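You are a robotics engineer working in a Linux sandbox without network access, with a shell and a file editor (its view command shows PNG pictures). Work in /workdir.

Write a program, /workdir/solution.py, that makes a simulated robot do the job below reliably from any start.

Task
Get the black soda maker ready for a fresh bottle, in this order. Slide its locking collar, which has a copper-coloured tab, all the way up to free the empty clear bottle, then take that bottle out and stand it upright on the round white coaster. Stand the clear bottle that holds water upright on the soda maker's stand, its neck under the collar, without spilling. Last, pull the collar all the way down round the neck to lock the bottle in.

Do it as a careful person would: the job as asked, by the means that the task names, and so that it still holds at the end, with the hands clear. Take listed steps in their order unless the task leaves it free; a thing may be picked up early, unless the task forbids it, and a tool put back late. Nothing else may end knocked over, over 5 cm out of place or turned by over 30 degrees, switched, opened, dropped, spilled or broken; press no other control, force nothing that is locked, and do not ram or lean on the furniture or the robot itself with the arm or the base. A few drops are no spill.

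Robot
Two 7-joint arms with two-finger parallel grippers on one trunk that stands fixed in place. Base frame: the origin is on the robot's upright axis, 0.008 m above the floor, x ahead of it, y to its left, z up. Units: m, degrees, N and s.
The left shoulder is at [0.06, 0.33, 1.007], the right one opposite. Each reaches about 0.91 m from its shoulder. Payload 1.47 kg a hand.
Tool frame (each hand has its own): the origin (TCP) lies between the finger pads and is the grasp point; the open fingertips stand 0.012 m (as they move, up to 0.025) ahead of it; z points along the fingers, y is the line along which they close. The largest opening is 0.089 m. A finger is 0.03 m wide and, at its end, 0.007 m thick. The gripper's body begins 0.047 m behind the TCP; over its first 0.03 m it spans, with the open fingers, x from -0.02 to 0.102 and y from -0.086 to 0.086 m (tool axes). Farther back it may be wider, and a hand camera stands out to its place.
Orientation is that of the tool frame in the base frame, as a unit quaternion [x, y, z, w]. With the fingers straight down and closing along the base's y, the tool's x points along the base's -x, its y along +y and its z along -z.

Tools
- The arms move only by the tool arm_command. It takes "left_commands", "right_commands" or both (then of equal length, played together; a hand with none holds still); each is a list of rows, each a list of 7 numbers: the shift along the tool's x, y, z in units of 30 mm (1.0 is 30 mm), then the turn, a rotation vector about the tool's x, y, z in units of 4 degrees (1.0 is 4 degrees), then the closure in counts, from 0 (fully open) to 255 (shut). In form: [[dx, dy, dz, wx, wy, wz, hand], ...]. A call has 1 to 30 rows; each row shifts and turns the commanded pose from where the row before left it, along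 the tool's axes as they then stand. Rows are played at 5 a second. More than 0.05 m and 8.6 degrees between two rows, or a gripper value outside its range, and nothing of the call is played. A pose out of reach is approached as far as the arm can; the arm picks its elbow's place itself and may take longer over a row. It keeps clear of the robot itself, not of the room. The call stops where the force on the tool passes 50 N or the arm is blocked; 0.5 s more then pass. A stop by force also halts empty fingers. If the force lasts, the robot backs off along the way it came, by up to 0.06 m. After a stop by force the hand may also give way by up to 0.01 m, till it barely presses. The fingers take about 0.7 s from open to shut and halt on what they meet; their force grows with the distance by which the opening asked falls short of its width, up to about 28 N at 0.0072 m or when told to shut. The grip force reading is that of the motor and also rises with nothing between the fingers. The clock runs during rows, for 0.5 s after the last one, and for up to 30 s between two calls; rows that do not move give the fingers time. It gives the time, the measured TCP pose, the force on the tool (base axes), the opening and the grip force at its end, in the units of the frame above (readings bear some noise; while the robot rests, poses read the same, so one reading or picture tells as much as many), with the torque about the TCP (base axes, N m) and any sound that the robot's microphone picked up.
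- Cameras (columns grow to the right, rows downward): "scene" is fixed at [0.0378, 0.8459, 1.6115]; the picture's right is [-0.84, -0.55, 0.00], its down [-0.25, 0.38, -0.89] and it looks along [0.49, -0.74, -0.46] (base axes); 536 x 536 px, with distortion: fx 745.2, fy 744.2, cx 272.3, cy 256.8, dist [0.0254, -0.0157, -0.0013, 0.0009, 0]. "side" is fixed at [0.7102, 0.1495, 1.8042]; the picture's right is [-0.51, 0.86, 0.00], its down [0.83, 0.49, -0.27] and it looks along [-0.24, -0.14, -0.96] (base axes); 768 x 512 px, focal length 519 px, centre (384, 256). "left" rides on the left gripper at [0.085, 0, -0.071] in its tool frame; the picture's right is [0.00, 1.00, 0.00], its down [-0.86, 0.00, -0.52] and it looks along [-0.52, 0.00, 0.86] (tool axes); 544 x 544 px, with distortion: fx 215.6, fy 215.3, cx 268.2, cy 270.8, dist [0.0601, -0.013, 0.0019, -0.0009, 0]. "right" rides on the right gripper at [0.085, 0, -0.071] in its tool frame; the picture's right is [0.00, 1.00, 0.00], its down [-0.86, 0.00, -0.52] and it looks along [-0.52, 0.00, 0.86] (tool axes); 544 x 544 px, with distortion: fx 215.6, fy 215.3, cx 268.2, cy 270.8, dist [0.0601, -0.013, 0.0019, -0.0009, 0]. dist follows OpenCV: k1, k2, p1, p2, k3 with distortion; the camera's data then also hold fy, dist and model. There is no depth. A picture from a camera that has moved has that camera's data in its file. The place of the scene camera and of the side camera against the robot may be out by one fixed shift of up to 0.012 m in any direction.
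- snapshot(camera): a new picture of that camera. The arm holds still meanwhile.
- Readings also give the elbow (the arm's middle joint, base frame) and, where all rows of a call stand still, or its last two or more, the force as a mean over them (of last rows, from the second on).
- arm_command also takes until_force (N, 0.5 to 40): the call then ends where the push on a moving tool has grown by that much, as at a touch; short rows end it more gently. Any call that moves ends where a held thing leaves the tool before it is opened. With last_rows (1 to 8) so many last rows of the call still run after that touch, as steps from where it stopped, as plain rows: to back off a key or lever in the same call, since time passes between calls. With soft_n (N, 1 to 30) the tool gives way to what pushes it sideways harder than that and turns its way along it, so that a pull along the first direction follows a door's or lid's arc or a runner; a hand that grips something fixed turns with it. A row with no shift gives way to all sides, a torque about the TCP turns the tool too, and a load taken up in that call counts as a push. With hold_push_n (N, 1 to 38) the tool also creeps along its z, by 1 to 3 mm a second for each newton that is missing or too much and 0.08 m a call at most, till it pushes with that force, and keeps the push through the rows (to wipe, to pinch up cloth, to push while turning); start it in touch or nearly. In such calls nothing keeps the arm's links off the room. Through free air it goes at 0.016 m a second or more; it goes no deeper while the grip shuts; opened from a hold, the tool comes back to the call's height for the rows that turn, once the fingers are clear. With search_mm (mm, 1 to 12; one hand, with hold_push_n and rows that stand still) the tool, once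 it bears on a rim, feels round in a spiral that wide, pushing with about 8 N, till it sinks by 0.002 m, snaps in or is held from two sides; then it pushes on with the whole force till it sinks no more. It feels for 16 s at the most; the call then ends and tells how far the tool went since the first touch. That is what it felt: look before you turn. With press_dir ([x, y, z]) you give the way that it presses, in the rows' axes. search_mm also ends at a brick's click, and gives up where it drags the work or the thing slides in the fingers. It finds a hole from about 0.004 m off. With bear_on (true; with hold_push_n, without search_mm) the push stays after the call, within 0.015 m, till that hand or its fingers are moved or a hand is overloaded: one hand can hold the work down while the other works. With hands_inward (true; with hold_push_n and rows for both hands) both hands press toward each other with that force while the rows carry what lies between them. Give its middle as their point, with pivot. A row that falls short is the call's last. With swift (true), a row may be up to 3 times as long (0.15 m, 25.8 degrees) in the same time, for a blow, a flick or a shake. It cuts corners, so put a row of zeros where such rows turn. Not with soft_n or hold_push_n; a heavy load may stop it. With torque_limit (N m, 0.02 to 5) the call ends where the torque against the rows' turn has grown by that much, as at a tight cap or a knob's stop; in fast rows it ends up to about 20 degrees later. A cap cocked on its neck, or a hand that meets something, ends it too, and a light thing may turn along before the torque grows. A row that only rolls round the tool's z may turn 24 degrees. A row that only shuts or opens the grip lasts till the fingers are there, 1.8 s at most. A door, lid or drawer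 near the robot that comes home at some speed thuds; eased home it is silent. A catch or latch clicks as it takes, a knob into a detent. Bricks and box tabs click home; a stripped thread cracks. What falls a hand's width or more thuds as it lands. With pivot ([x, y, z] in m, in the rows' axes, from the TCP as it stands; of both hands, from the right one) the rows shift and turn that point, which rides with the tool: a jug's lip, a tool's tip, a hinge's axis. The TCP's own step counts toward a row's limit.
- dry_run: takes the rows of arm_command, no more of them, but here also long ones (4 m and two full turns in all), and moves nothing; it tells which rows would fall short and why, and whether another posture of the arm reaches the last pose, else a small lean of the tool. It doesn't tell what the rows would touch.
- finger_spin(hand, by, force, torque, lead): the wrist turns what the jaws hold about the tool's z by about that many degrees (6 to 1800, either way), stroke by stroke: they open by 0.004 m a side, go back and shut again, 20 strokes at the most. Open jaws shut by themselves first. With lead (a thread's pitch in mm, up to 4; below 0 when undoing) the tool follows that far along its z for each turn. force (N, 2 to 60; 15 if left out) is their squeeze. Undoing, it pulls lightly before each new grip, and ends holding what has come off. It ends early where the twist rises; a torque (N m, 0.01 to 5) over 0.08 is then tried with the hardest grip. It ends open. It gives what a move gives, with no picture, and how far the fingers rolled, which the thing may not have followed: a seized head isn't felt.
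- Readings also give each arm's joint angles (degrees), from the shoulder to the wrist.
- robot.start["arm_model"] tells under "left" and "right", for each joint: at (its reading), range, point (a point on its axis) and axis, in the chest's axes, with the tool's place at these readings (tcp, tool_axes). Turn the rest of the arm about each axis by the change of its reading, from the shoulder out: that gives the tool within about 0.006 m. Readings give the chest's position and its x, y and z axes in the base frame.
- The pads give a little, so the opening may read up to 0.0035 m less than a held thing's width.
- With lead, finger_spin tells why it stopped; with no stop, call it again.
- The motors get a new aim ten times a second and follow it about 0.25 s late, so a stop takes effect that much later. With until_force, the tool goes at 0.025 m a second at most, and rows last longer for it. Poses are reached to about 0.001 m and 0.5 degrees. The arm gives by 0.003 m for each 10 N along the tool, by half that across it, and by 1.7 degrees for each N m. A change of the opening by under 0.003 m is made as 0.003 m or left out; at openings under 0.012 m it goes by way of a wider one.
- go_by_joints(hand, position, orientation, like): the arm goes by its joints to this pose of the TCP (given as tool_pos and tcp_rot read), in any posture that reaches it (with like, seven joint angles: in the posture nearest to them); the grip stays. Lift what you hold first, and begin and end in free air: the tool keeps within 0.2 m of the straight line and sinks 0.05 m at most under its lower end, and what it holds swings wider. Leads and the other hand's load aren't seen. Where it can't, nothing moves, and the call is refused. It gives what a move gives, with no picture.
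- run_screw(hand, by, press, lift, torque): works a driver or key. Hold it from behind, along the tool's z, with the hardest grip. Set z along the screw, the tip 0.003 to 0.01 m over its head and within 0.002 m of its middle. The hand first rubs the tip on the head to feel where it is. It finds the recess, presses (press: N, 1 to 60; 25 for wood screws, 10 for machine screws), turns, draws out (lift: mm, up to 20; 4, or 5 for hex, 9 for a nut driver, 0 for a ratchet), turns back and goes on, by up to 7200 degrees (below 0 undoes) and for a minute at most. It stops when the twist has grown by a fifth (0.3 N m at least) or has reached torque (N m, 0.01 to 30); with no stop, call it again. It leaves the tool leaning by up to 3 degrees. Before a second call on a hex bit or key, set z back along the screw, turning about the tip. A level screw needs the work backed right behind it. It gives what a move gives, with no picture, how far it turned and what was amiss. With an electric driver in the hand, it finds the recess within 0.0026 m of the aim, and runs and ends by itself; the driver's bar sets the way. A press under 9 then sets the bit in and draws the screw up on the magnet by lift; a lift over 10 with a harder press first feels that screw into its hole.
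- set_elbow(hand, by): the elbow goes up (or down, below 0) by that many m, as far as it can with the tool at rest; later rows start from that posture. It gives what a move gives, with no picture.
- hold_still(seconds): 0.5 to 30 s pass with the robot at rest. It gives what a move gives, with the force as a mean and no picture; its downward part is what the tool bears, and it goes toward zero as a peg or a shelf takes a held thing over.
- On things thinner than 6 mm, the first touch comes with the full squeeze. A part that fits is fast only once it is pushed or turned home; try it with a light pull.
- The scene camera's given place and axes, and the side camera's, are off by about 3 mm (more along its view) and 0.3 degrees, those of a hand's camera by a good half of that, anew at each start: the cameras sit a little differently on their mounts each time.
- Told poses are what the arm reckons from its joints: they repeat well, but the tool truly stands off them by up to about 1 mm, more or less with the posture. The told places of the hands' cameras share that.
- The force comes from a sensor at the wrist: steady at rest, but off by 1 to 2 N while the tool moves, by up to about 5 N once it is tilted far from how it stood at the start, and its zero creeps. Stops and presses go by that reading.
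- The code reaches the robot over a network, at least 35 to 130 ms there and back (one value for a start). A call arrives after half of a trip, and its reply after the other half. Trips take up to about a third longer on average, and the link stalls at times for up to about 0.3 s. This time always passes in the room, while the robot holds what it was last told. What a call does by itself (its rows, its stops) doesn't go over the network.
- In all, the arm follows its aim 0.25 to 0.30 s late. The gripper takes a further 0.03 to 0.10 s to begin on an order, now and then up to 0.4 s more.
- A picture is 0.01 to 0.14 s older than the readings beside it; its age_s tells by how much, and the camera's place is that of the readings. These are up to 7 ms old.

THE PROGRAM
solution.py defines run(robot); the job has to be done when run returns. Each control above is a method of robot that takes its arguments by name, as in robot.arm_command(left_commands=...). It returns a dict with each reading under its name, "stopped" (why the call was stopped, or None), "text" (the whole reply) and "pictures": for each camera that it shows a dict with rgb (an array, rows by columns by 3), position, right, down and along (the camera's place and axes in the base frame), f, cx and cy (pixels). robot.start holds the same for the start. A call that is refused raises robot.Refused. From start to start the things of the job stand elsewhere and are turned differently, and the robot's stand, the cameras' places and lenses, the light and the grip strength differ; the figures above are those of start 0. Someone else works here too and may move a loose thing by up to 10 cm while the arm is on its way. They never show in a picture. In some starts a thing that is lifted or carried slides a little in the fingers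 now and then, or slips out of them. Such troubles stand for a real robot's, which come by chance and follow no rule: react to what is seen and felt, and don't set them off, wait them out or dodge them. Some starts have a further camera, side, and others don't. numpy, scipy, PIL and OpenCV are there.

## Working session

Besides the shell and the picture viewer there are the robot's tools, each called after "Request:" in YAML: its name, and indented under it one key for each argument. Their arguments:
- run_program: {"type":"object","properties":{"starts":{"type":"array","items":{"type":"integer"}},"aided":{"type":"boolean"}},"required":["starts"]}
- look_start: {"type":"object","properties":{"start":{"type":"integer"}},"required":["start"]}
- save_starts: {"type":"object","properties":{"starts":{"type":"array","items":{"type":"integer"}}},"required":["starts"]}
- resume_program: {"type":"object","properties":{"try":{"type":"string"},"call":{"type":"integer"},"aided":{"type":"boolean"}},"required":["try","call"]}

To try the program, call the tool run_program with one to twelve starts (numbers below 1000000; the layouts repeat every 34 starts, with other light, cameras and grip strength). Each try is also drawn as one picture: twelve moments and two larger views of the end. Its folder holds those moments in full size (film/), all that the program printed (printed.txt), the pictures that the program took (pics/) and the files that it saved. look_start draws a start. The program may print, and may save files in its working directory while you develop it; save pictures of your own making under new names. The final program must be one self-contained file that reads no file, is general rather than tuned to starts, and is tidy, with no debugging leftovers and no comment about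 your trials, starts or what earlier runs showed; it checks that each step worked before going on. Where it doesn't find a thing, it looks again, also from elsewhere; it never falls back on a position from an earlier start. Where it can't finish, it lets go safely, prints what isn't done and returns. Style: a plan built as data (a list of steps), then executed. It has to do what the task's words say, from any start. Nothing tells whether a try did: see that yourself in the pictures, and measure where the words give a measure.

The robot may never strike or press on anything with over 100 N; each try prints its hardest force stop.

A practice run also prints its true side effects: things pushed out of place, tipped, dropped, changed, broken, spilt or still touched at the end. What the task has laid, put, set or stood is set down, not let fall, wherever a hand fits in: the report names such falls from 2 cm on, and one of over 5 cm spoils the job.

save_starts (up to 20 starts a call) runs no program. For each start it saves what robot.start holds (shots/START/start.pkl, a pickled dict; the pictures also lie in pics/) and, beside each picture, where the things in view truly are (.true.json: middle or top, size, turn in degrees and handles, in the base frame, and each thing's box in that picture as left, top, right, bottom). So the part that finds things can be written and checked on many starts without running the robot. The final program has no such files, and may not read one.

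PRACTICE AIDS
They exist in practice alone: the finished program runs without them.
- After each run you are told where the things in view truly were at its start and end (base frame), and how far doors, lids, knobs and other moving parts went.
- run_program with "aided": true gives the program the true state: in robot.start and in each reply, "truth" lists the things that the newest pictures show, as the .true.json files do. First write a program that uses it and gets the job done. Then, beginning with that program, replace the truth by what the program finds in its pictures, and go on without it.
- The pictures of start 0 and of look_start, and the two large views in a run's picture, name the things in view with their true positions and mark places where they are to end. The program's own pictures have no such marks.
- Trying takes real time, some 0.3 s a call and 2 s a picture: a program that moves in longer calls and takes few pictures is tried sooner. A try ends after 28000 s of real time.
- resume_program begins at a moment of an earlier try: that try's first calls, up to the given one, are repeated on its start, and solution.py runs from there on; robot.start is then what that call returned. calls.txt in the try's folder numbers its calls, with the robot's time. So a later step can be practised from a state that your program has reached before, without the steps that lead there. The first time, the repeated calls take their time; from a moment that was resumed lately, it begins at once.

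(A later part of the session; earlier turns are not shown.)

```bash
CARRY_CLEARANCE = 0.0055        # of a carried bottle over the stand; the raised collar leaves the fingers little more
STEADYING_FORCES = (22.0, 16.0)
# Pushes at the tab, upward and downward, till its stop is felt: (aim past the stop, force). The arm gives a lot.
PUSHES = {1: [(-0.005, 38.0), (0.016, 8.0), (0.026, 20.0), (0.034, 30.0)],
          -1: [(-0.012, 20.0), (0.028, 24.0), (0.036, 34.0)]}
TOLERANCES = {EMPTY: 0.008, FULL: 0.0045}       # of a bottle's place on the coaster, and under the collar


class Job:
    """The robot at work."""

    def __init__(self, robot):
        readings = dict(robot.start)
        self.hands = {side: Hand(robot, readings, side) for side in SHOULDERS}
        self.scene = Scene(robot)
        self.start_views = [hand.view(robot.start) for hand in self.hands.values()]

    def other(self, hand):
        return next(other for other in self.hands.values() if other is not hand)

    def room(self, bottles):
        return Room(self.scene.machine, bottles, self.scene.clutter, [hand.stance for hand in self.hands.values()])

    def hand_for(self, stance, poses):
        """The hand of this stance, made ready, if it can follow the poses."""
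        hand = self.hands[stance.side]
        hand.rest(stance)
        return hand if hand.can_follow(poses) else None

    def withdraw(self):
        """Both hands out of the work, the higher one first."""
        for hand in sorted(self.hands.values(), key=lambda hand: -hand.position[2]):
            hand.rest()

    def search(self, hands, see, earlier=()):
        """Have see() find something in the views of resting hands; where it doesn't, look again from elsewhere."""
        views = [*earlier, *(hand.view() for hand in hands)]
        for turn, tilt in LOOKOUTS:
            try:
                return see(views)
            except Setback:
                views = views[-len(hands):]
            for hand in hands:
                pose = rest_pose(hand.stance)
                hand.move(Pose(pose.position + 0.05 * UP, pose.yaw + turn, pose.pitch + tilt), FAST)
                views.append(hand.view())
                hand.rest()
        return see(views)

    def survey(self):
        self.withdraw()
        earlier, self.start_views = self.start_views, []
        self.search(self.hands.values(), self.scene.see_all, earlier)

    # The collar

    def steady_machine(self, hand, room):
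        """Bear down on the machine's head: a stiff collar would lift the whole machine."""
        machine = self.scene.machine
        options = [(stance, top_visit(machine, yaw, pitch)) for pitch in (25.0, 12.0)
                   for stance, yaw in room.visit_ways(top_visit(machine, room.yaws, pitch)[:2]) if stance.side == hand.side]
        away, over, inside = next((poses for stance, poses in options if self.hand_for(stance, poses)), [None] * 3)
        if not away:
            raise Setback("no hand can reach the soda maker's top to steady it")
        hand.opening = SHUT
        hand.go(away, FAST)
        hand.enter(over, CARRYING)
        hand.way_out.insert(0, over)
        if not hand.move(inside, CREEPING, until_force=3):
            raise Setback("the soda maker's top was not felt")
        before = hand.load()
        for force in STEADYING_FORCES:
            down = hand.rotation.inv().apply(-UP).tolist()
            hand.play([hand.row()] * 10, hold_push_n=force, bear_on=True, press_dir=down)
            if before - hand.load() > force / 2:
                return

    def push_to_stop(self, hand, end, direction):
        """Push the tab till the collar is felt at its stop. Returns how far past the expected height that was."""
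        for past, force in PUSHES[direction]:
            stopped = hand.move(raised(end, past * direction), CREEPING, until_force=force)
            beyond = (hand.position[2] - end.position[2]) * direction
            if stopped and past > 0 and beyond > (-0.005 if direction > 0 else -0.002):
                break
        return beyond

    def slide_collar(self, direction):
        scene = self.scene
        room = self.room([scene.feet[name] for name in (EMPTY, FULL) if level_distance(scene.feet[name], scene.stand) > 0.05])
        for stance, yaw in room.visit_ways(tab_visit(scene.machine, direction, room.yaws)):
            if hand := self.hand_for(stance, tab_visit(scene.machine, direction, yaw)):
                break
        else:
            raise Setback("no hand can reach the collar's tab")
        hand.go(tab_visit(scene.machine, direction, yaw)[0], FAST)
        views = [hand.view()]
        scene.see_machine(views)
        hand.enter(tab_visit(scene.machine, direction, yaw)[1], FAST)
        views.append(hand.view())
        scene.see_machine(views)
        if direction < 0:
            self.check_in_place(FULL, views, 0.002)
        hand.set_opening(SHUT)
        if direction > 0:
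            self.steady_machine(self.other(hand), room)
        look, _, start, end, back = tab_visit(scene.machine, direction, yaw)
        hand.enter(start, GENTLE, until_force=4)
        beyond = self.push_to_stop(hand, end, direction)
        hand.way_out = [raised(end, (beyond - 0.006) * direction), raised(back, beyond * direction), look]
        hand.step_back()
        hand.step_back()
        self.other(hand).rest()
        hand.set_opening(WIDE)
        views = [hand.view()]
        hand.step_back()
        scene.see_machine(views + [hand.view()])
        if beyond < -0.006 or abs(scene.machine.lift - COLLAR_TRAVEL * (direction > 0)) > 0.002:
            raise Setback("the collar did not go all the way")
        scene.collar = direction
        if direction > 0 and beyond < 0.006:
            scene.machine = scene.machine.changed([0.0, 0.0, beyond, 0.0, 0.0])

    # The bottles

    def check_in_place(self, name, views, allowance=0.0):
        scene = self.scene
        scene.in_place.discard(name)
        if name == FULL:
            scene.see_machine(views)
        else:
            scene.see(COASTER, views)
        scene.see(name, views)
        if level_distance(scene.feet[name], scene.goal(name)) > TOLERANCES[name] + allowance:
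            raise Setback(f"the {name} stands off its place")
        scene.in_place.add(name)

    def take(self, hand, name, yaw):
        """Come up to a bottle, looking on the way, and grip its neck."""
        scene, views = self.scene, []
        for stage, go in enumerate((hand.go, hand.enter)):
            go(neck_visit(scene.machine, scene.neck(scene.feet[name]), yaw)[stage], FAST)
            views.append(hand.view())
            if scene.see(name, views[-1:]) > MOVED:
                raise Setback(f"the {name} is no longer where it was")
        scene.see(name, views)
        hand.set_opening(AJAR)
        hand.enter(pose_at(scene.neck(scene.feet[name]), yaw, GRIP_AHEAD), GENTLE, until_force=4)
        foot = find_held(hand.view(), scene.feet[name])
        if foot is None or level_distance(foot, scene.feet[name]) > 0.010:
            raise Setback(f"the {name} is not between the fingers")
        return Grip(hand, name)

    def carry(self, name, goal, find_goal=None):
        """Move a bottle to the goal. Returns the hand's views of it there."""
        scene = self.scene
        room = self.room([scene.feet[FULL if name == EMPTY else EMPTY]])
        start, end = scene.neck(scene.feet[name]), scene.neck(goal)
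        for stance, first, via, last in room.carry_ways(start, end):
            way = neck_visit(scene.machine, start, first) + [via] + neck_visit(scene.machine, end, last)[::-1]
            if hand := self.hand_for(stance, way):
                break
        else:
            raise Setback(f"no hand can carry the {name} to its place")
E
```

```text
(no output)
```

```bash
cd /workdir && wc -l src/*.py && cat src/a_head.py src/b_vision.py
```

```text
   87 src/a_head.py
  209 src/b_vision.py
  128 src/b_wfind.py
  197 src/c_plan.py
  119 src/d_hand.py
  266 src/e_job.py
 1006 total
"""Swap the bottle in a soda maker: collar up, empty bottle onto the coaster, water bottle in, collar down.

Things are found by fitting their outlines to the edges in the pictures. The hands work level, camera
underneath: shut fingers push the collar's tab, and the bottles are carried by their necks.
The steps are listed in PLAN, at the end. Units are m, degrees and N.
"""
from collections import Counter, namedtuple
from functools import cached_property
from itertools import combinations, product

import cv2
import numpy as np
from scipy.spatial import ConvexHull
from scipy.spatial.transform import Rotation

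UP = np.array([0.0, 0.0, 1.0])
EMPTY, FULL, COASTER = "empty bottle", "water bottle", "coaster"

# A bottle and the coaster, measured from the middle of their feet.
BODY_RADIUS, NECK_RADIUS = 0.0403, 0.020
CUP_TOP, WATER_LEVEL, BODY_TOP, NECK_FOOT, BOTTLE_TOP = 0.026, 0.1175, 0.160, 0.225, 0.245
COASTER_RADIUS, COASTER_HEIGHT = 0.048, 0.006

# The soda maker, measured from the middle of its stand: x into the machine, y to the left, z up.
STAND_HEIGHT, HEAD_TOP = 0.020, 0.396
TAB_BOTTOM, TAB_TOP = 0.2405, 0.2515        # with the collar down
COLLAR_TRAVEL = 0.036

# The hand.
FINGER_HALF_WIDTH, FINGERTIP_AHEAD = 0.015, 0.025
WIDE, AJAR, SHUT = 0.089, 0.064, 0.0        # openings: for looking, for passing a neck, for pushing and gripping


class Setback(Exception):
    """A step did not go as meant; it may be tried again after a fresh look."""


def heading(yaw):
    """Level unit vector(s) for yaw angle(s)."""
    angle = np.radians(yaw)
    return np.stack([np.cos(angle), np.sin(angle), np.zeros_like(angle)], -1)


def wrapped(angle):
    return (angle + 180.0) % 360.0 - 180.0


def at_height(point, height):
    return np.array([point[0], point[1], height])


def level_distance(a, b):
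    return np.linalg.norm((np.asarray(a) - b)[..., :2], axis=-1)


def nearest(points, others):
    """For each point, the level distance to the nearest of the others."""
    return level_distance(np.asarray(points)[..., None, :], others).min(-1, initial=1.0)


def grid(reach, step):
    """Level shifts that cover a square."""
    count = int(np.ceil(reach / step - 0.5))
    return step * np.array([(x, y, 0) for x, y in product(range(-count, count + 1), repeat=2)])


class Place:
    """A thing's position and yaw, and the lift of its sliding parts.

    The soda maker's position is the middle of its stand's top, its yaw the one at which a hand faces it.
    """

    def __init__(self, position, yaw=0.0, lift=0.0):
        self.position, self.yaw, self.lift = np.array(position, float), yaw, lift
        self.axes = np.array([heading(yaw), heading(yaw + 90.0), UP])

    def changed(self, by):
        """The place after a change of (x, y, z, yaw, lift)."""
        return Place(self.position + by[:3], self.yaw + by[3], self.lift + by[4])

    def to_base(self, points):
        return self.position + np.asarray(points) @ self.axes

    def to_local(self, points):
        return (np.asarray(points) - self.position) @ self.axes.T


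# ---------------------------------------------------------------- pictures and outlines

FAINT_EDGE = 3.0            # grey levels per pixel


def sample(image, pixels):
    """An image's values at an array of pixels; 0 outside it."""
    rows = np.float32(pixels).reshape(len(pixels), -1, 2)
    return cv2.remap(image, rows, None, cv2.INTER_LINEAR).reshape(pixels.shape[:-1] + image.shape[2:])


class View:
    """A picture with its camera."""

    def __init__(self, picture):
        self.eye = np.array(picture["position"], float)
        self.axes = np.array([picture[name] for name in ("right", "down", "along")], float)
        self.focal = np.array([picture["f"], picture.get("fy", picture["f"])])
        self.centre = np.array([picture["cx"], picture["cy"]])
        self.distortion = np.array(picture.get("dist", np.zeros(5)), float)
        self.rgb = np.array(picture["rgb"], np.float32)
        self.clear = np.ones(self.rgb.shape[:2], np.float32)        # 0 where the camera's own hand is in the way
        self.edge_maps = {}

    def project(self, points):
        x, y, depth = np.moveaxis((points - self.eye) @ self.axes.T, -1, 0)
        depth = np.maximum(depth, 0.45 * np.hypot(x, y) + 1e-9)     # puts what is behind outside the picture
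        x, y = x / depth, y / depth
        k1, k2, p1, p2, k3 = self.distortion
        r2 = x * x + y * y
        gain = 1.0 + r2 * (k1 + r2 * (k2 + r2 * k3)) + 2.0 * (p1 * y + p2 * x)
        return np.stack([x * gain + p2 * r2, y * gain + p1 * r2], -1) * self.focal + self.centre

    def ray(self, pixel):
        (fx, fy), (cx, cy) = self.focal, self.centre
        matrix = np.array([[fx, 0.0, cx], [0.0, fy, cy], [0.0, 0.0, 1.0]])
        ray = np.append(cv2.undistortPoints(np.array([[pixel]], float), matrix, self.distortion), 1.0) @ self.axes
        return ray / np.linalg.norm(ray)

    def blank_hand(self, position, rotation, width):
        """Leave out the part of the picture that the camera's own palm and fingers fill."""
        inner = width / 2 - 0.002
        joints = [(inner + 0.010, FINGERTIP_AHEAD - 1.5 * width ** 2), (inner + 0.018, -0.025), (inner + 0.042, -0.060)]
        parts = [[(x, side * y, z) for x in (-0.017, 0.017) for outer, z in link for y in (inner, outer)]
                 for side in (-1, 1) for link in zip(joints, joints[1:])]
        palm = list(product((-0.020, 0.030), (-0.090, 0.090), (-0.060, -0.047)))
        for corners in parts + [palm]:
            pixels = self.project(position + rotation.apply(corners))
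            cv2.fillConvexPoly(self.clear, cv2.convexHull(np.int32(pixels)), 0.0)

    @cached_property
    def colours(self):
        """Hue, saturation and value, with the room's light taken as white."""
        smooth = cv2.GaussianBlur(self.rgb, (0, 0), 0.8)
        low, high = smooth.min(-1), smooth.max(-1)
        pale = (low > 0.7 * high) & (low >= np.percentile(low, 75))
        white = np.median(smooth[pale], 0) if pale.any() else 255.0
        return cv2.cvtColor(smooth / white, cv2.COLOR_RGB2HSV)

    def edge_map(self, blur):
        """Edges as vectors at twice the angle of their normals, so that a jumble of them cancels out."""
        if blur not in self.edge_maps:
            smooth = cv2.GaussianBlur(self.rgb, (0, 0), 0.6)
            dx, dy = (cv2.Scharr(smooth, -1, *order, scale=1 / 32) for order in ((1, 0), (0, 1)))
            parts = np.dstack([part.mean(-1) for part in (dx * dx - dy * dy, 2 * dx * dy, dx * dx + dy * dy)])
            strongest = cv2.dilate(cv2.GaussianBlur(parts[..., 2], (0, 0), 0.8), np.ones((3, 3)))
            edges = parts[..., :2] * (self.clear / (strongest + FAINT_EDGE ** 2))[..., None]
            self.edge_maps[blur] = cv2.GaussianBlur(edges, (0, 0), blur)
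        return self.edge_maps[blur]


class Solid:
    """A convex part of a thing: a rounded rectangle, stacked at (height, inset) levels."""

    def __init__(self, front, back, half_width, corner, levels, facets=3, clear=False, slides=False):
        self.clear, self.slide = clear, slides * UP
        centres = [(back - corner, 1), (front + corner, 1), (front + corner, -1), (back - corner, -1)]
        hull = ConvexHull([(x, side * (half_width - corner), height) + (corner - inset) * heading(90 * quarter + angle)
                           for height, inset in levels for quarter, (x, side) in enumerate(centres)
                           for angle in np.linspace(0.0, 90.0, facets + 1)])
        self.planes = np.unique(hull.equations.round(6), axis=0)
        pieces = []
        for face, opposite in product(range(len(hull.simplices)), range(3)):
            other = hull.neighbors[face, opposite]
            normals = hull.equations[[face, other], :3]
            if face < other and normals[0] @ normals[1] < 0.9999:
                a, b = hull.points[np.delete(hull.simplices[face], opposite)]
                count = int(np.linalg.norm(b - a) / 0.004) + 1
                pieces += [(a + (b - a) * (i + 0.5) / count, (b - a) / count, normals) for i in range(count)]
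        self.points, self.spans, self.normals = (np.array(column) for column in zip(*pieces))
        self.sharp = self.normals.prod(1).sum(-1) < 0.5
        self.seen_through = clear & (self.normals[..., 2].max(1) > 0.99)

    def edges(self, eye, lift):
        """The pieces of edge that show from the eye: their middles, their spans and the way that they slide."""
        facing = np.einsum("nkj,nj->nk", self.normals, eye - lift * self.slide - self.points) > 0
        shown = (facing[:, 0] != facing[:, 1]) | (self.sharp & (facing[:, 0] | self.seen_through))
        return self.points[shown], self.spans[shown], np.tile(self.slide, (shown.sum(), 1))

    def hides(self, points, eye, lift):
        """Which of the points lie in the solid or, unless it is clear, behind it."""
        outside = (points - lift * self.slide) @ self.planes[:, :3].T + self.planes[:, 3] + 0.0005
        if self.clear:
            return outside.max(1) < -0.002
        rate = (eye - points) @ self.planes[:, :3].T + 1e-12
        crossing = -outside / rate
        return np.where(rate < 0, crossing, 0.0).max(1) < np.where(rate > 0, crossing, 1.0).min(1)


def round_solid(*levels, **kind):
    """A solid of (height, radius) levels."""
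    widest = max(radius for _, radius in levels)
    return Solid(-widest, widest, widest, widest, [(height, widest - radius) for height, radius in levels], 8, **kind)


class Outline:
    """The pieces of edge that a view shows of a shape (a list of solids) at about the given place."""

    def __init__(self, shape, place, view):
        self.view = view
        eye = place.to_local(view.eye)
        self.points, spans, self.slides = map(np.vstack, zip(*[solid.edges(eye, place.lift) for solid in shape]))
        shown = ~np.any([solid.hides(self.points + place.lift * self.slides, eye, place.lift) for solid in shape], 0)
        along = self.pixels(place, spans / 2) - self.pixels(place, -spans / 2)
        lengths = np.linalg.norm(along, axis=1)
        kept = shown & (sample(view.clear, self.pixels(place)) > 0.99) & (lengths > 0.1)
        self.share = kept.sum() / max(shown.sum(), 1)
        self.points, self.slides, self.lengths = self.points[kept], self.slides[kept], np.minimum(lengths[kept], 8.0)
        self.along = along[kept] / lengths[kept, None]
        self.across = self.along[:, ::-1] * [1.0, -1.0]

    def positions(self, place, offsets=0.0):
        return place.to_base(self.points + offsets + place.lift * self.slides)

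    def pixels(self, place, offsets=0.0):
        return self.view.project(self.positions(place, offsets))

    def crossings(self, place):
        """Where each piece lies, in pixels across its own direction."""
        return (self.pixels(place) * self.across).sum(1)

    def agreement(self, place, shifts, slack):
        positions, (x, y) = self.positions(place), self.across.T
        blur = max(round(slack * self.view.focal[0] / np.linalg.norm(positions - self.view.eye, axis=1).mean()), 1)
        edges = sample(self.view.edge_map(blur), self.view.project(positions + shifts[:, None])) * blur ** 0.7
        return np.average(edges[..., 0] * (x * x - y * y) + edges[..., 1] * 2 * x * y, 1, self.lengths)

    def edges_nearby(self, place, reach):
        """Crossings and strengths of the picture's edges within reach (pixels) to either side of each piece."""
        steps = np.arange(-reach - 1.0, reach + 1.1, 0.5)
        lines = self.pixels(place)[:, None] + steps[:, None] * self.across[:, None]
        colours = np.mean([sample(self.view.rgb, lines + shift * self.along[:, None]) for shift in range(-2, 3)], 0)
        slopes = np.sqrt(((colours[:, 2:] - colours[:, :-2]) ** 2).mean(-1))
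        before, here, after = slopes[:, :-2], slopes[:, 1:-1], slopes[:, 2:]
        peaks = (here > before) & (here >= after) & (sample(self.view.clear, lines[:, 2:-2]) > 0.99)
        offsets = steps[2:-2] + 0.25 * peaks * (after - before) / np.maximum(2 * here - before - after, 1e-6)
        strengths = peaks * here ** 2 / (here * here.max(1, keepdims=True) + FAINT_EDGE ** 2)
        return self.crossings(place)[:, None] + offsets, strengths


def outlines_of(shape, place, views):
    return [outline for outline in (Outline(shape, place, view) for view in views) if outline.share > 0]


def agreement(shape, place, views, shifts=np.zeros((1, 3)), slack=0.0):
    """For each shift of a shape's place, how well the edges within the slack run along its outline (up to 1)."""
    total, weight = np.zeros(len(shifts)), 0.05 * len(views)
    for outline in outlines_of(shape, place, views):
        total += outline.share * outline.agreement(place, shifts, slack)
        weight += outline.share
    return total / weight


def fit(shape, guess, views, leeway, widths):
    """The place near the guess where the shape's outline lies on edges.

    leeway tells how far each of x, y, z, yaw and lift may be out. Edges pull the outline from less and less far
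    away: widths, in pixels.
    """
    steps = np.diag(leeway)[np.flatnonzero(leeway)]
    place, change = guess, np.zeros(len(steps))
    for width in widths:
        outlines = outlines_of(shape, place, views)
        if not outlines:
            break

        def crossings(at):
            return np.concatenate([outline.crossings(at) for outline in outlines])

        edges, strengths = np.hstack([outline.edges_nearby(place, np.ceil(2.5 * width)) for outline in outlines])
        lengths = np.concatenate([outline.lengths for outline in outlines])
        rates = 100 * (np.array([crossings(place.changed(step / 100)) for step in steps]) - crossings(place))
        for _ in range(6):
            ways = edges - crossings(place)[:, None]
            pulls = strengths * np.exp(-0.5 * (ways / width) ** 2)
            best = np.arange(len(ways)), pulls.argmax(1)
            weighted = rates * pulls[best] * lengths / (20 * width ** 2)
            change += np.linalg.solve(weighted @ rates.T + np.eye(len(steps)), weighted @ ways[best] - change)
            place = guess.changed(change @ steps)
    return place


def best_fit(shape, guesses, views, leeway, widths, least):
    """The best of the fits from these guesses, or None where its agreement is under the least."""
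    places = [fit(shape, guess, views, leeway, widths) for guess in guesses]
    scores = [agreement(shape, place, views)[0] for place in places]
    return places[np.argmax(scores)] if max(scores, default=0.0) >= least else None
```

```bash
cd /workdir && cat src/b_wfind.py
```

```text
# ---------------------------------------------------------------- finding the things

SODA_MAKER = [
    Solid(-0.038, 0.155, 0.061, 0.036, [(0.3046, 0.0), (0.376, 0.0057), (HEAD_TOP, 0.018)]),    # head
    Solid(0.049, 0.157, 0.067, 0.039, [(-0.003, 0.0), (0.306, 0.006)]),                         # column
    Solid(-0.049, 0.157, 0.0665, 0.010, [(-0.0145, 0.0), (-0.004, 0.0), (-0.001, 0.003)]),      # base
    Solid(0.0865, 0.097, 0.0672, 0.0, [(0.027, 0.0), (0.275, 0.0)]),                            # copper strips
    Solid(-0.060, -0.020, 0.019, 0.0, [(0.241, 0.0), (0.250, 0.0)], slides=True),               # tab
    round_solid((0.2284, 0.0357), (0.2348, 0.0357), slides=True),                               # collar's flange
    round_solid((0.233, 0.0302), (0.310, 0.0302), slides=True)]                                 # collar
TAB_MIDDLE = np.array([-0.050, 0.0, 0.2455])
IN_MACHINE = np.array([*product((0.075, 0.135), (-0.04, 0.04), np.arange(0.0, 0.38, 0.06)),
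                       *product((-0.015, 0.03), (-0.04, 0.04), (0.32, 0.37))])
AROUND_MACHINE = np.array([*product((-0.04, 0.06, 0.16), (-0.10, 0.10), (0.22, 0.29, 0.36, 0.43))])

BOTTLE = [round_solid((CUP_TOP, BODY_RADIUS), (BODY_TOP, BODY_RADIUS), (0.240, 0.0157), clear=True),
          round_solid((0.210, NECK_RADIUS), (BOTTLE_TOP, NECK_RADIUS), clear=True)]
SHAPES = {EMPTY: BOTTLE,
          FULL: BOTTLE + [round_solid((CUP_TOP, BODY_RADIUS), (WATER_LEVEL, BODY_RADIUS), clear=True)],
          COASTER: [round_solid((0.0, COASTER_RADIUS), (COASTER_HEIGHT, COASTER_RADIUS))]}


def distinct(scored, gap, count):
    """The best few places of (score, place) pairs that are no nearer to each other than the gap."""
    places = []
    for _, place in sorted(scored, key=lambda pair: -pair[0]):
        if len(places) < count and all(np.linalg.norm(place.position - other.position) > gap for other in places):
            places.append(place)
    return places


def copper_rays(view):
    """Directions to the small copper-coloured patches of a picture."""
    copper = cv2.inRange(view.colours, (22.0, 0.3, 0.2), (55.0, 1.0, 9.0)) & np.uint8(view.clear)
    _, _, sizes, middles = cv2.connectedComponentsWithStats(copper)
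    patches = [(area, view.ray(middle)) for (_, _, width, height, area), middle in zip(sizes, middles)
               if area >= 6 and max(width, height) < 0.3 * view.focal[0]]
    return [ray for _, ray in sorted(patches, key=lambda patch: -patch[0])[:30]]


def copper_points(views):
    """Points near the robot where the rays to copper patches from two views meet."""
    points = []
    for (a, u), (b, v) in combinations([(view.eye, ray) for view in views for ray in copper_rays(view)], 2):
        if a is not b and abs(u @ v) < 0.985:
            s, t = np.linalg.solve([[1.0, -u @ v], [u @ v, -1.0]], [(b - a) @ u, (b - a) @ v])
            p, q = a + s * u, b + t * v
            if min(s, t) > 0.1 and np.linalg.norm(p - q) < 0.02 and level_distance(p, 0.0) < 1.2:
                points.append((p + q) / 2)
    return points


def dark_share(views, points):
    """For each row of points, the share that looks black, of those that the views show."""
    pixels = [view.project(points) for view in views]
    seen = np.array([sample(view.clear, at) for view, at in zip(views, pixels)])
    dark = np.array([sample(view.colours, at)[..., 2] < 0.45 for view, at in zip(views, pixels)])
    return ((dark * seen).sum((0, 2)) + 2.0) / (seen.sum((0, 2)) + 4.0)


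def machine_guesses(views):
    """Likely places of the soda maker: copper at the tab, and a black body that stands out."""
    guesses = []
    for tab in copper_points(views):
        yaws = np.degrees(np.arctan2(tab[1], tab[0])) + np.arange(-90.0, 91.0, 9.0)
        places = [Place(Place(tab, yaw).to_base(-TAB_MIDDLE), yaw) for yaw in yaws]
        body, around = (dark_share(views, np.array([place.to_base(points) for place in places]))
                        for points in (IN_MACHINE, AROUND_MACHINE))
        contrast = 2 * body - around
        guesses.append((contrast.max(), places[contrast.argmax()]))
    return [place.changed([0.0, 0.0, -lift, 0.0, lift])
            for place in distinct(guesses, 0.012, 8) for lift in np.linspace(0.0, COLLAR_TRAVEL, 3)]


def find_machine(guesses, views):
    return best_fit(SODA_MAKER, guesses, views, [0.02, 0.02, 0.02, 10.0, 0.01], (8.0, 4.0, 2.0, 1.2), 0.3)


def find_machine_again(last, views):
    """The soda maker at or close to its last place, with the collar at any height; or None."""
    guesses = [Place(last.position, last.yaw, lift) for lift in np.linspace(0.0, COLLAR_TRAVEL, 5)]
    guesses += [Place(last.position + shift, last.yaw, last.lift) for shift in grid(0.012, 0.012)]
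    return best_fit(SODA_MAKER, guesses, views, [0.008, 0.008, 0.004, 0.7, 0.005], (5.0, 2.5, 1.2), 0.3)


def camera_shift(machine, view):
    """How far a fixed camera is from its given place, going by the soda maker in its picture."""
    seen = best_fit(SODA_MAKER, [machine], [view], [0.008, 0.008, 0.008, 0.0, 0.0], (8.0, 4.0, 2.0, 1.2), 0.22)
    return machine.position - seen.position if seen else np.zeros(3)


def find_standing(shape, views, areas, allowed, least):
    """The foot of an upright round thing in one of the areas, level discs given as (middle, radius); or None."""
    step = 0.005
    shifts, scored = grid(6 * step, step), []
    for middle, radius in areas:
        for tile in middle + grid(radius, 13 * step):
            feet = tile + shifts
            possible = allowed(feet) & (level_distance(feet, middle) <= radius)
            if possible.any():
                scores = agreement(shape, Place(tile), views, shifts[possible], step / 2)
                scored.append((scores.max(), Place(feet[possible][scores.argmax()])))
    place = best_fit(shape, distinct(scored, step, 4), views, [0.005, 0.005, 0.0015, 0.0, 0.0], (3.0, 2.0, 1.2), least)
    return place.position if place else None


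def find_held(view, foot):
    """The foot of the bottle between the fingers, which may have slid from where it is expected; or None."""
    guesses = [Place(foot + shift - drop * UP) for shift in grid(0.004, 0.004)[::2] for drop in (0.0, 0.006, 0.012)]
    place = best_fit(BOTTLE, guesses, [view], [0.004, 0.004, 0.004, 0.0, 0.0], (8.0, 4.0, 2.0), 0.12)
    return place.position if place else None


def find_clutter(views, machine):
    """Points just over the black table top that look light or coloured from nearly all sides."""
    local = grid(0.45, 0.01)
    points = machine.to_base(local)
    seen, bare = np.zeros((2, len(points)))
    for view in views:
        pixels = view.project(points)
        hidden = np.any([solid.hides(local, machine.to_local(view.eye), machine.lift) for solid in SODA_MAKER], 0)
        shown = (sample(view.clear, pixels) > 0.99) & ~hidden
        _, saturation, value = sample(view.colours, pixels).T
        seen += shown
        bare += shown & (value < 0.5) & (saturation * value < 0.12)
    return points[(bare < 0.3 * seen) & (local[:, 0] < 0.12)]
```

```bash
cd /workdir && cat src/c_plan.py src/d_hand.py
```

```text
# ---------------------------------------------------------------- choosing a hand and its way

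SHOULDERS = {"left": np.array([0.06, 0.33, 1.007]), "right": np.array([0.06, -0.33, 1.007])}
WRIST_BACK = 0.247          # from the TCP back to the wrist
GRIP_HEIGHT = NECK_FOOT + FINGER_HALF_WIDTH
GRIP_AHEAD = 0.007          # a neck sits this far ahead of the TCP, which keeps the camera off the bottle
PUSH_AHEAD = 0.018          # the part of the shut fingers that bears on the tab
PUSH_X, STEADY_X = -0.054, -0.006       # where fingers bear on the tab, and on the head, short of its button
MACHINE_BOXES = [((-0.035, -0.063, 0.303), (0.160, 0.063, 0.415)),      # head
                 ((0.055, -0.063, -0.020), (0.160, 0.063, 0.303))]      # column

# A hand's pose: the TCP, the fingers' yaw and their pitch below the level. The camera is underneath.
Pose = namedtuple("Pose", "position yaw pitch", defaults=[0.0])

# An arm and the side to which its wrist is bent (1: away from the other arm, -1: toward it). The wrist's
# joint limits lie between the two, so a job keeps to one stance.
Stance = namedtuple("Stance", "side bend")
STANCES = [Stance(side, bend) for bend in (1, -1) for side in SHOULDERS]


def orientation(pose):
    return Rotation.from_euler("ZY", [pose.yaw, 90.0 + pose.pitch], degrees=True)


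def rest_pose(stance):
    """Where a hand waits and overlooks the work."""
    mirror = np.sign(SHOULDERS[stance.side][1])
    x, y, yaw = (0.36, 0.22, 0.0) if stance.bend > 0 else (0.40, 0.30, -30.0)
    return Pose(np.array([x, mirror * y, 1.16]), mirror * yaw, 50.0)


def rest_joints(stance):
    """Roughly the joint angles of the rest pose with the elbow on top."""
    if stance.bend > 0:
        return [38.0, -58.0, 0.0, 143.0, -32.0, 65.0, -134.0]
    return [-14.0, -52.0, 0.0, 140.0, 33.0, 64.0, 129.0]


def pose_at(point, yaw, back, up=0.0, pitch=0.0):
    return Pose(point - back * heading(yaw) + up * UP, yaw, pitch)


def raised(pose, by):
    return pose._replace(position=pose.position + by * UP)


def look_pose(neck, yaw):
    """From here the camera sees a whole bottle, and the hand is higher than the bottles."""
    return pose_at(neck, yaw, 0.16, 0.075, 40.0)


def neck_visit(machine, neck, yaw):
    """The poses by which a hand comes to a bottle's neck: looking, near, around it.

    Under the collar it comes in level; elsewhere it comes down at a slant, over the things that stand about.
    """
    rise, pitch = (0.005, 0.0) if level_distance(neck, machine.position) < 0.07 else (0.035, 20.0)
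    return [look_pose(neck, yaw), pose_at(neck, yaw, 0.09, rise, pitch), pose_at(neck, yaw, GRIP_AHEAD)]


def push_height(lift, direction):
    """The height over the stand of fingers that bear on the tab: from below (direction 1) or from above (-1)."""
    return lift + (TAB_BOTTOM if direction > 0 else TAB_TOP) - direction * FINGER_HALF_WIDTH


def tab_visit(machine, direction, yaw):
    """The poses of a push at the tab: looking, near, just off the tab, at the collar's stop, drawn back."""
    start = machine.to_base([PUSH_X, 0.0, push_height(machine.lift, direction) - 0.009 * direction])
    end = machine.to_base([PUSH_X, 0.0, push_height(COLLAR_TRAVEL * (direction > 0), direction)])
    return [look_pose(machine.position + GRIP_HEIGHT * UP, yaw), pose_at(start, yaw, 0.07),
            pose_at(start, yaw, PUSH_AHEAD), pose_at(end, yaw, PUSH_AHEAD), pose_at(end, yaw, 0.07, -0.006 * direction)]


def top_visit(machine, yaw, pitch):
    """The poses by which the lower edge of shut fingertips comes down on the machine's head: away, over, in it."""
    cosine, sine, _ = heading(pitch)
    back, up = FINGERTIP_AHEAD * cosine - FINGER_HALF_WIDTH * sine, FINGERTIP_AHEAD * sine + FINGER_HALF_WIDTH * cosine
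    return [pose_at(machine.to_base([STEADY_X, 0.0, HEAD_TOP]), yaw, back + away, up + over, pitch)
            for away, over in ((0.10, 0.05), (0.0, 0.02), (0.0, -0.012))]


def between(a, b, count):
    """Poses from a to b."""
    return [Pose(*(p + (q - p) * t for p, q in zip(a, b))) for t in np.linspace(0.0, 1.0, count)]


def hand_balls(pose, opening):
    """Centres and radii of balls that cover the hand, for one pose or an array of them. The wrist comes last."""
    fingers = [(opening / 2 + 0.002, 0.0, 0.008), (opening / 2 + 0.01, -0.025, 0.012), (0.04 + opening / 3, -0.045, 0.012)]
    body = [(0.025, -0.08, 0.033), (0.015, -0.12, 0.04)]
    camera_and_plug = [(0.08, 0, -0.075, 0.026), (0.045, 0, -0.075, 0.025), (-0.035, 0, -0.105, 0.03)]
    balls = np.array([(0, side * y, z, radius) for side in (-1, 1) for y, z, radius in fingers + body]
                     + camera_and_plug + [(0, 0, z, 0.05) for z in (-0.17, -0.21, -WRIST_BACK)])
    pitch = np.radians(pose.pitch)
    along = heading(pose.yaw) * np.cos(pitch) - UP * np.sin(pitch)
    across = heading(pose.yaw + 90.0)
    axes = np.stack([np.cross(across, along), across, along], -2)
    return pose.position[..., None, :] + balls[:, :3] @ axes, balls[:, 3]


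def shortfall(gap, wanted):
    """A cost that is 0 from the wanted gap on and 100 at touch."""
    return 100.0 * np.clip(1.0 - gap / wanted, 0.0, None) ** 3


class Room:
    """What a working hand has to keep clear of, and the cost of poses among these things."""

    COST_LIMIT = 100.0

    def __init__(self, machine, bottles, clutter, stances):
        self.machine, self.bottles, self.clutter, self.stances = machine, bottles, clutter, stances
        self.yaws = machine.yaw + np.arange(-70.0, 71.0, 5.0)

    def machine_gap(self, points):
        local = self.machine.to_local(points)
        return np.min([np.linalg.norm(local - np.clip(local, low, high), axis=-1) for low, high in MACHINE_BOXES], 0)

    def pose_cost(self, stance, pose, opening):
        balls, radii = hand_balls(pose, opening)
        cost = shortfall((self.machine_gap(balls) - radii).min(-1), 0.012)
        for foot in self.bottles:
            height = balls[..., 2] - foot[2]
            beside = level_distance(balls, foot) - np.interp(height, [BODY_TOP, NECK_FOOT], [BODY_RADIUS, NECK_RADIUS])
            gap = np.hypot(np.maximum(beside, 0.0), np.maximum(height - BOTTLE_TOP, 0.0)) - radii
            cost = cost + shortfall(gap.min(-1), 0.035)
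        resting = rest_pose(next(other for other in self.stances if other.side != stance.side))
        spine = np.linspace(resting.position, hand_balls(resting, WIDE)[0][-1], 4)
        gap = np.min([np.linalg.norm(balls - point, axis=-1) - radii for point in spine], axis=(0, -1))
        cost = cost + shortfall(gap - 0.08, 0.07)
        arm = balls[..., -1, :] - SHOULDERS[stance.side]
        bend = wrapped(pose.yaw - np.degrees(np.arctan2(arm[..., 1], arm[..., 0])))
        bend = bend * stance.bend * np.sign(SHOULDERS[stance.side][1])
        cost = cost + shortfall(bend - 7.0, 24.0) + shortfall(120.0 - bend, 40.0)
        return (cost + shortfall(0.68 - np.linalg.norm(arm, axis=-1), 0.10)
                + shortfall(level_distance(arm, 0.0) - 0.12, 0.08))

    def way_cost(self, stance, poses, opening):
        """The cost of the worst place on straight moves through the poses."""
        return np.max([self.pose_cost(stance, pose, opening)
                       for a, b in zip(poses, poses[1:]) for pose in between(a, b, 6)], 0)

    def visit_cost(self, stance, poses, opening, slant):
        """The cost of going through the poses at each yaw. Square to the machine and the present stance are best."""
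        change = 0.0 if stance in self.stances else 2.0
        return self.way_cost(stance, poses, opening) + ((self.yaws - self.machine.yaw) / slant) ** 2 + change

    def visit_ways(self, poses):
        """(stance, yaw) for going through poses, given for all the yaws, with shut fingers; best first."""
        ways = []
        for stance in STANCES:
            cost = self.visit_cost(stance, poses, SHUT, 15.0)
            ways.append((cost.min(), stance, self.yaws[cost.argmin()]))
        return [way[1:] for way in sorted(ways) if way[0] < self.COST_LIMIT]

    def routes(self, start, goal):
        """(cost, via point) for carrying a bottle by its neck from start to goal, best first."""
        side = np.cross(UP, goal - start) / max(level_distance(goal, start), 1e-6)
        routes = []
        for part, offset in product((0.3, 0.5, 0.7), np.arange(-0.09, 0.1, 0.03)):
            via = start + part * (goal - start) + offset * side
            points = np.vstack([np.linspace(start, via, 12), np.linspace(via, goal, 12)])
            cost = (offset / 0.03) ** 2 + abs(part - 0.5)
            gaps = [(self.machine_gap(points - 0.15 * UP) - BODY_RADIUS, 0.012)]
            gaps += [(level_distance(points, foot) - 2 * BODY_RADIUS, 0.03) for foot in self.bottles]
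            for gap, wanted in gaps:
                cost += shortfall(gap.min(), np.clip(min(gap[0], gap[-1]), 0.002, wanted))
            room = nearest(points, self.clutter)
            cost += min(max(min(room[0], room[-1], BODY_RADIUS + 0.01) - room.min(), 0.0) / 0.003, 8.0)
            if part == 0.5 or abs(offset) > 0.01:
                routes.append((cost, via))
        return sorted(routes, key=lambda route: route[0])[:4]

    def carry_ways(self, start, goal, held=None):
        """(stance, yaw at the start, via pose, yaw at the goal) between two places of a neck, best first.

        held is the (stance, yaw) of a hand that has the bottle already.
        """
        ways = []
        for stance in [held[0]] if held else STANCES:
            firsts = np.array([held[1]]) if held else self.yaws
            first, last = np.meshgrid(firsts, self.yaws, indexing="ij")
            ends = self.visit_cost(stance, neck_visit(self.machine, goal, self.yaws), AJAR, 25.0)[None, :]
            if not held:
                ends = ends + self.visit_cost(stance, neck_visit(self.machine, start, self.yaws), AJAR, 15.0)[:, None]
            options = []
            for route_cost, via in self.routes(start, goal):
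                legs = level_distance(via, start) + 1e-6, level_distance(via, goal) + 1e-6
                middle = first + (last - first) * legs[0] / sum(legs)
                poses = [pose_at(point, yaw, GRIP_AHEAD) for point, yaw in ((start, first), (via, middle), (goal, last))]
                cost = ends + route_cost + self.way_cost(stance, poses, 2 * NECK_RADIUS) + ((last - first) / 45.0) ** 2
                best = np.unravel_index(cost.argmin(), cost.shape)
                options.append((cost[best], stance, first[best], Pose(via, middle[best]), last[best]))
            ways.append(min(options, key=lambda way: way[0]))
        return [way[1:] for way in sorted(ways, key=lambda way: way[0]) if way[0] < self.COST_LIMIT]


# ---------------------------------------------------------------- moving a hand

FAST, CARRYING, GENTLE, CREEPING = 0.15, 0.05, 0.025, 0.01      # mean speeds, m/s


class Hand:
    """One arm with its gripper. Keeps the commanded pose, as the rows of a command are steps from it."""

    def __init__(self, robot, readings, side):
        self.robot, self.readings, self.side = robot, readings, side
        self.stance = Stance(side, 1 if readings[side + "_joint angles"][6] < 0 else -1)
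        self.aim = self.position, self.rotation
        self.opening = WIDE
        self.resting = False
        self.way_out = []       # the poses that lead from the work into free air

    @property
    def position(self):
        return np.array(self.readings[self.side + "_tool_pos"])

    @property
    def rotation(self):
        return Rotation.from_quat(self.readings[self.side + "_tcp_rot"])

    @property
    def width(self):
        return self.readings[self.side + "_grip_width"]

    @property
    def pose(self):
        """The commanded pose."""
        x, y, z = self.aim[1].apply(UP)
        return Pose(self.aim[0], np.degrees(np.arctan2(y, x)), np.degrees(np.arctan2(-z, np.hypot(x, y))))

    def view(self, reply=None):
        """The hand camera's picture in the latest reply, or a new one."""
        view = View((reply or self.robot.snapshot(camera=self.side))["pictures"][self.side])
        view.blank_hand(self.position, self.rotation, self.width)
        return view

    def load(self):
        """The downward force on the hand at rest."""
        self.readings.update(self.robot.hold_still(seconds=0.5))
        return -self.readings[self.side + "_force"][2]

    def row(self, step=np.zeros(6)):
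        return np.ravel(step).tolist() + [round(255 * (1.0 - self.opening / WIDE))]

    def rows(self, poses, speed=None):
        """Rows that ease from each pose to the next; without a speed, one long row for each."""
        position, rotation = self.aim
        rows = []
        for pose in poses:
            shift, turn = pose.position - position, (orientation(pose) * rotation.inv()).as_rotvec()
            count = int(5 * max(np.linalg.norm(shift), 0.31 * np.linalg.norm(turn)) / speed) + 1 if speed else 1
            time = np.linspace(0.0, 1.0, count + 1)
            for part in np.diff(time * time * (3 - 2 * time) if speed and speed > GENTLE else time):
                rows.append(self.row(rotation.inv().apply([part * shift / 0.03, part * np.degrees(turn) / 4.0])))
                rotation = Rotation.from_rotvec(part * turn) * rotation
            position = pose.position
        return rows

    def can_follow(self, poses):
        return "fall short" not in self.robot.dry_run(**{self.side + "_commands": self.rows(poses)})["text"]

    def play(self, rows, **guards):
        """Returns why the rows were stopped, or None."""
        for first in range(0, len(rows), 30):
            commands = {self.side + "_commands": rows[first:first + 30]}
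            self.readings.update(self.robot.arm_command(**commands, **guards))
            if self.readings["stopped"]:
                self.aim = self.position, self.rotation
                break
        return self.readings["stopped"]

    def move(self, pose, speed, **guards):
        """A move that may meet something. Returns why it was stopped, or None."""
        rows = self.rows([pose], speed)
        self.aim, self.resting = (pose.position, orientation(pose)), False
        return self.play(rows, **guards)

    def go(self, pose, speed, **guards):
        """A move that nothing should stop. A second one makes up for what is missing, as after a press."""
        for _ in range(2):
            if self.move(pose, speed, **guards):
                raise Setback(f"the {self.side} hand met something on its way")
            if np.linalg.norm(self.position - pose.position) < 0.008:
                return
            self.aim = self.position, self.rotation
        raise Setback(f"the {self.side} hand fell short of its aim")

    def enter(self, pose, speed, **guards):
        """Go on into the work, and note the way back."""
        self.way_out.insert(0, self.pose)
        self.go(pose, speed, **guards)

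    def step_back(self):
        self.go(self.way_out.pop(0), CARRYING if self.way_out else FAST)

    def set_opening(self, opening):
        self.opening = opening
        self.play([self.row()] * 3)

    def rest(self, stance=None):
        """Leave the work, go to the rest pose and take up the stance there."""
        while self.way_out:
            self.step_back()
        self.opening = WIDE
        if not self.resting and self.move(rest_pose(self.stance), FAST):
            raise Setback(f"the {self.side} hand met something on its way")
        if not self.resting or stance not in (None, self.stance):
            stance = stance or self.stance
            pose = rest_pose(stance)
            self.readings.update(self.robot.go_by_joints(
                hand=self.side, position=pose.position.tolist(), orientation=orientation(pose).as_quat().tolist(),
                like=rest_joints(stance)))
            self.stance, self.aim, self.resting = stance, (pose.position, orientation(pose)), True
```

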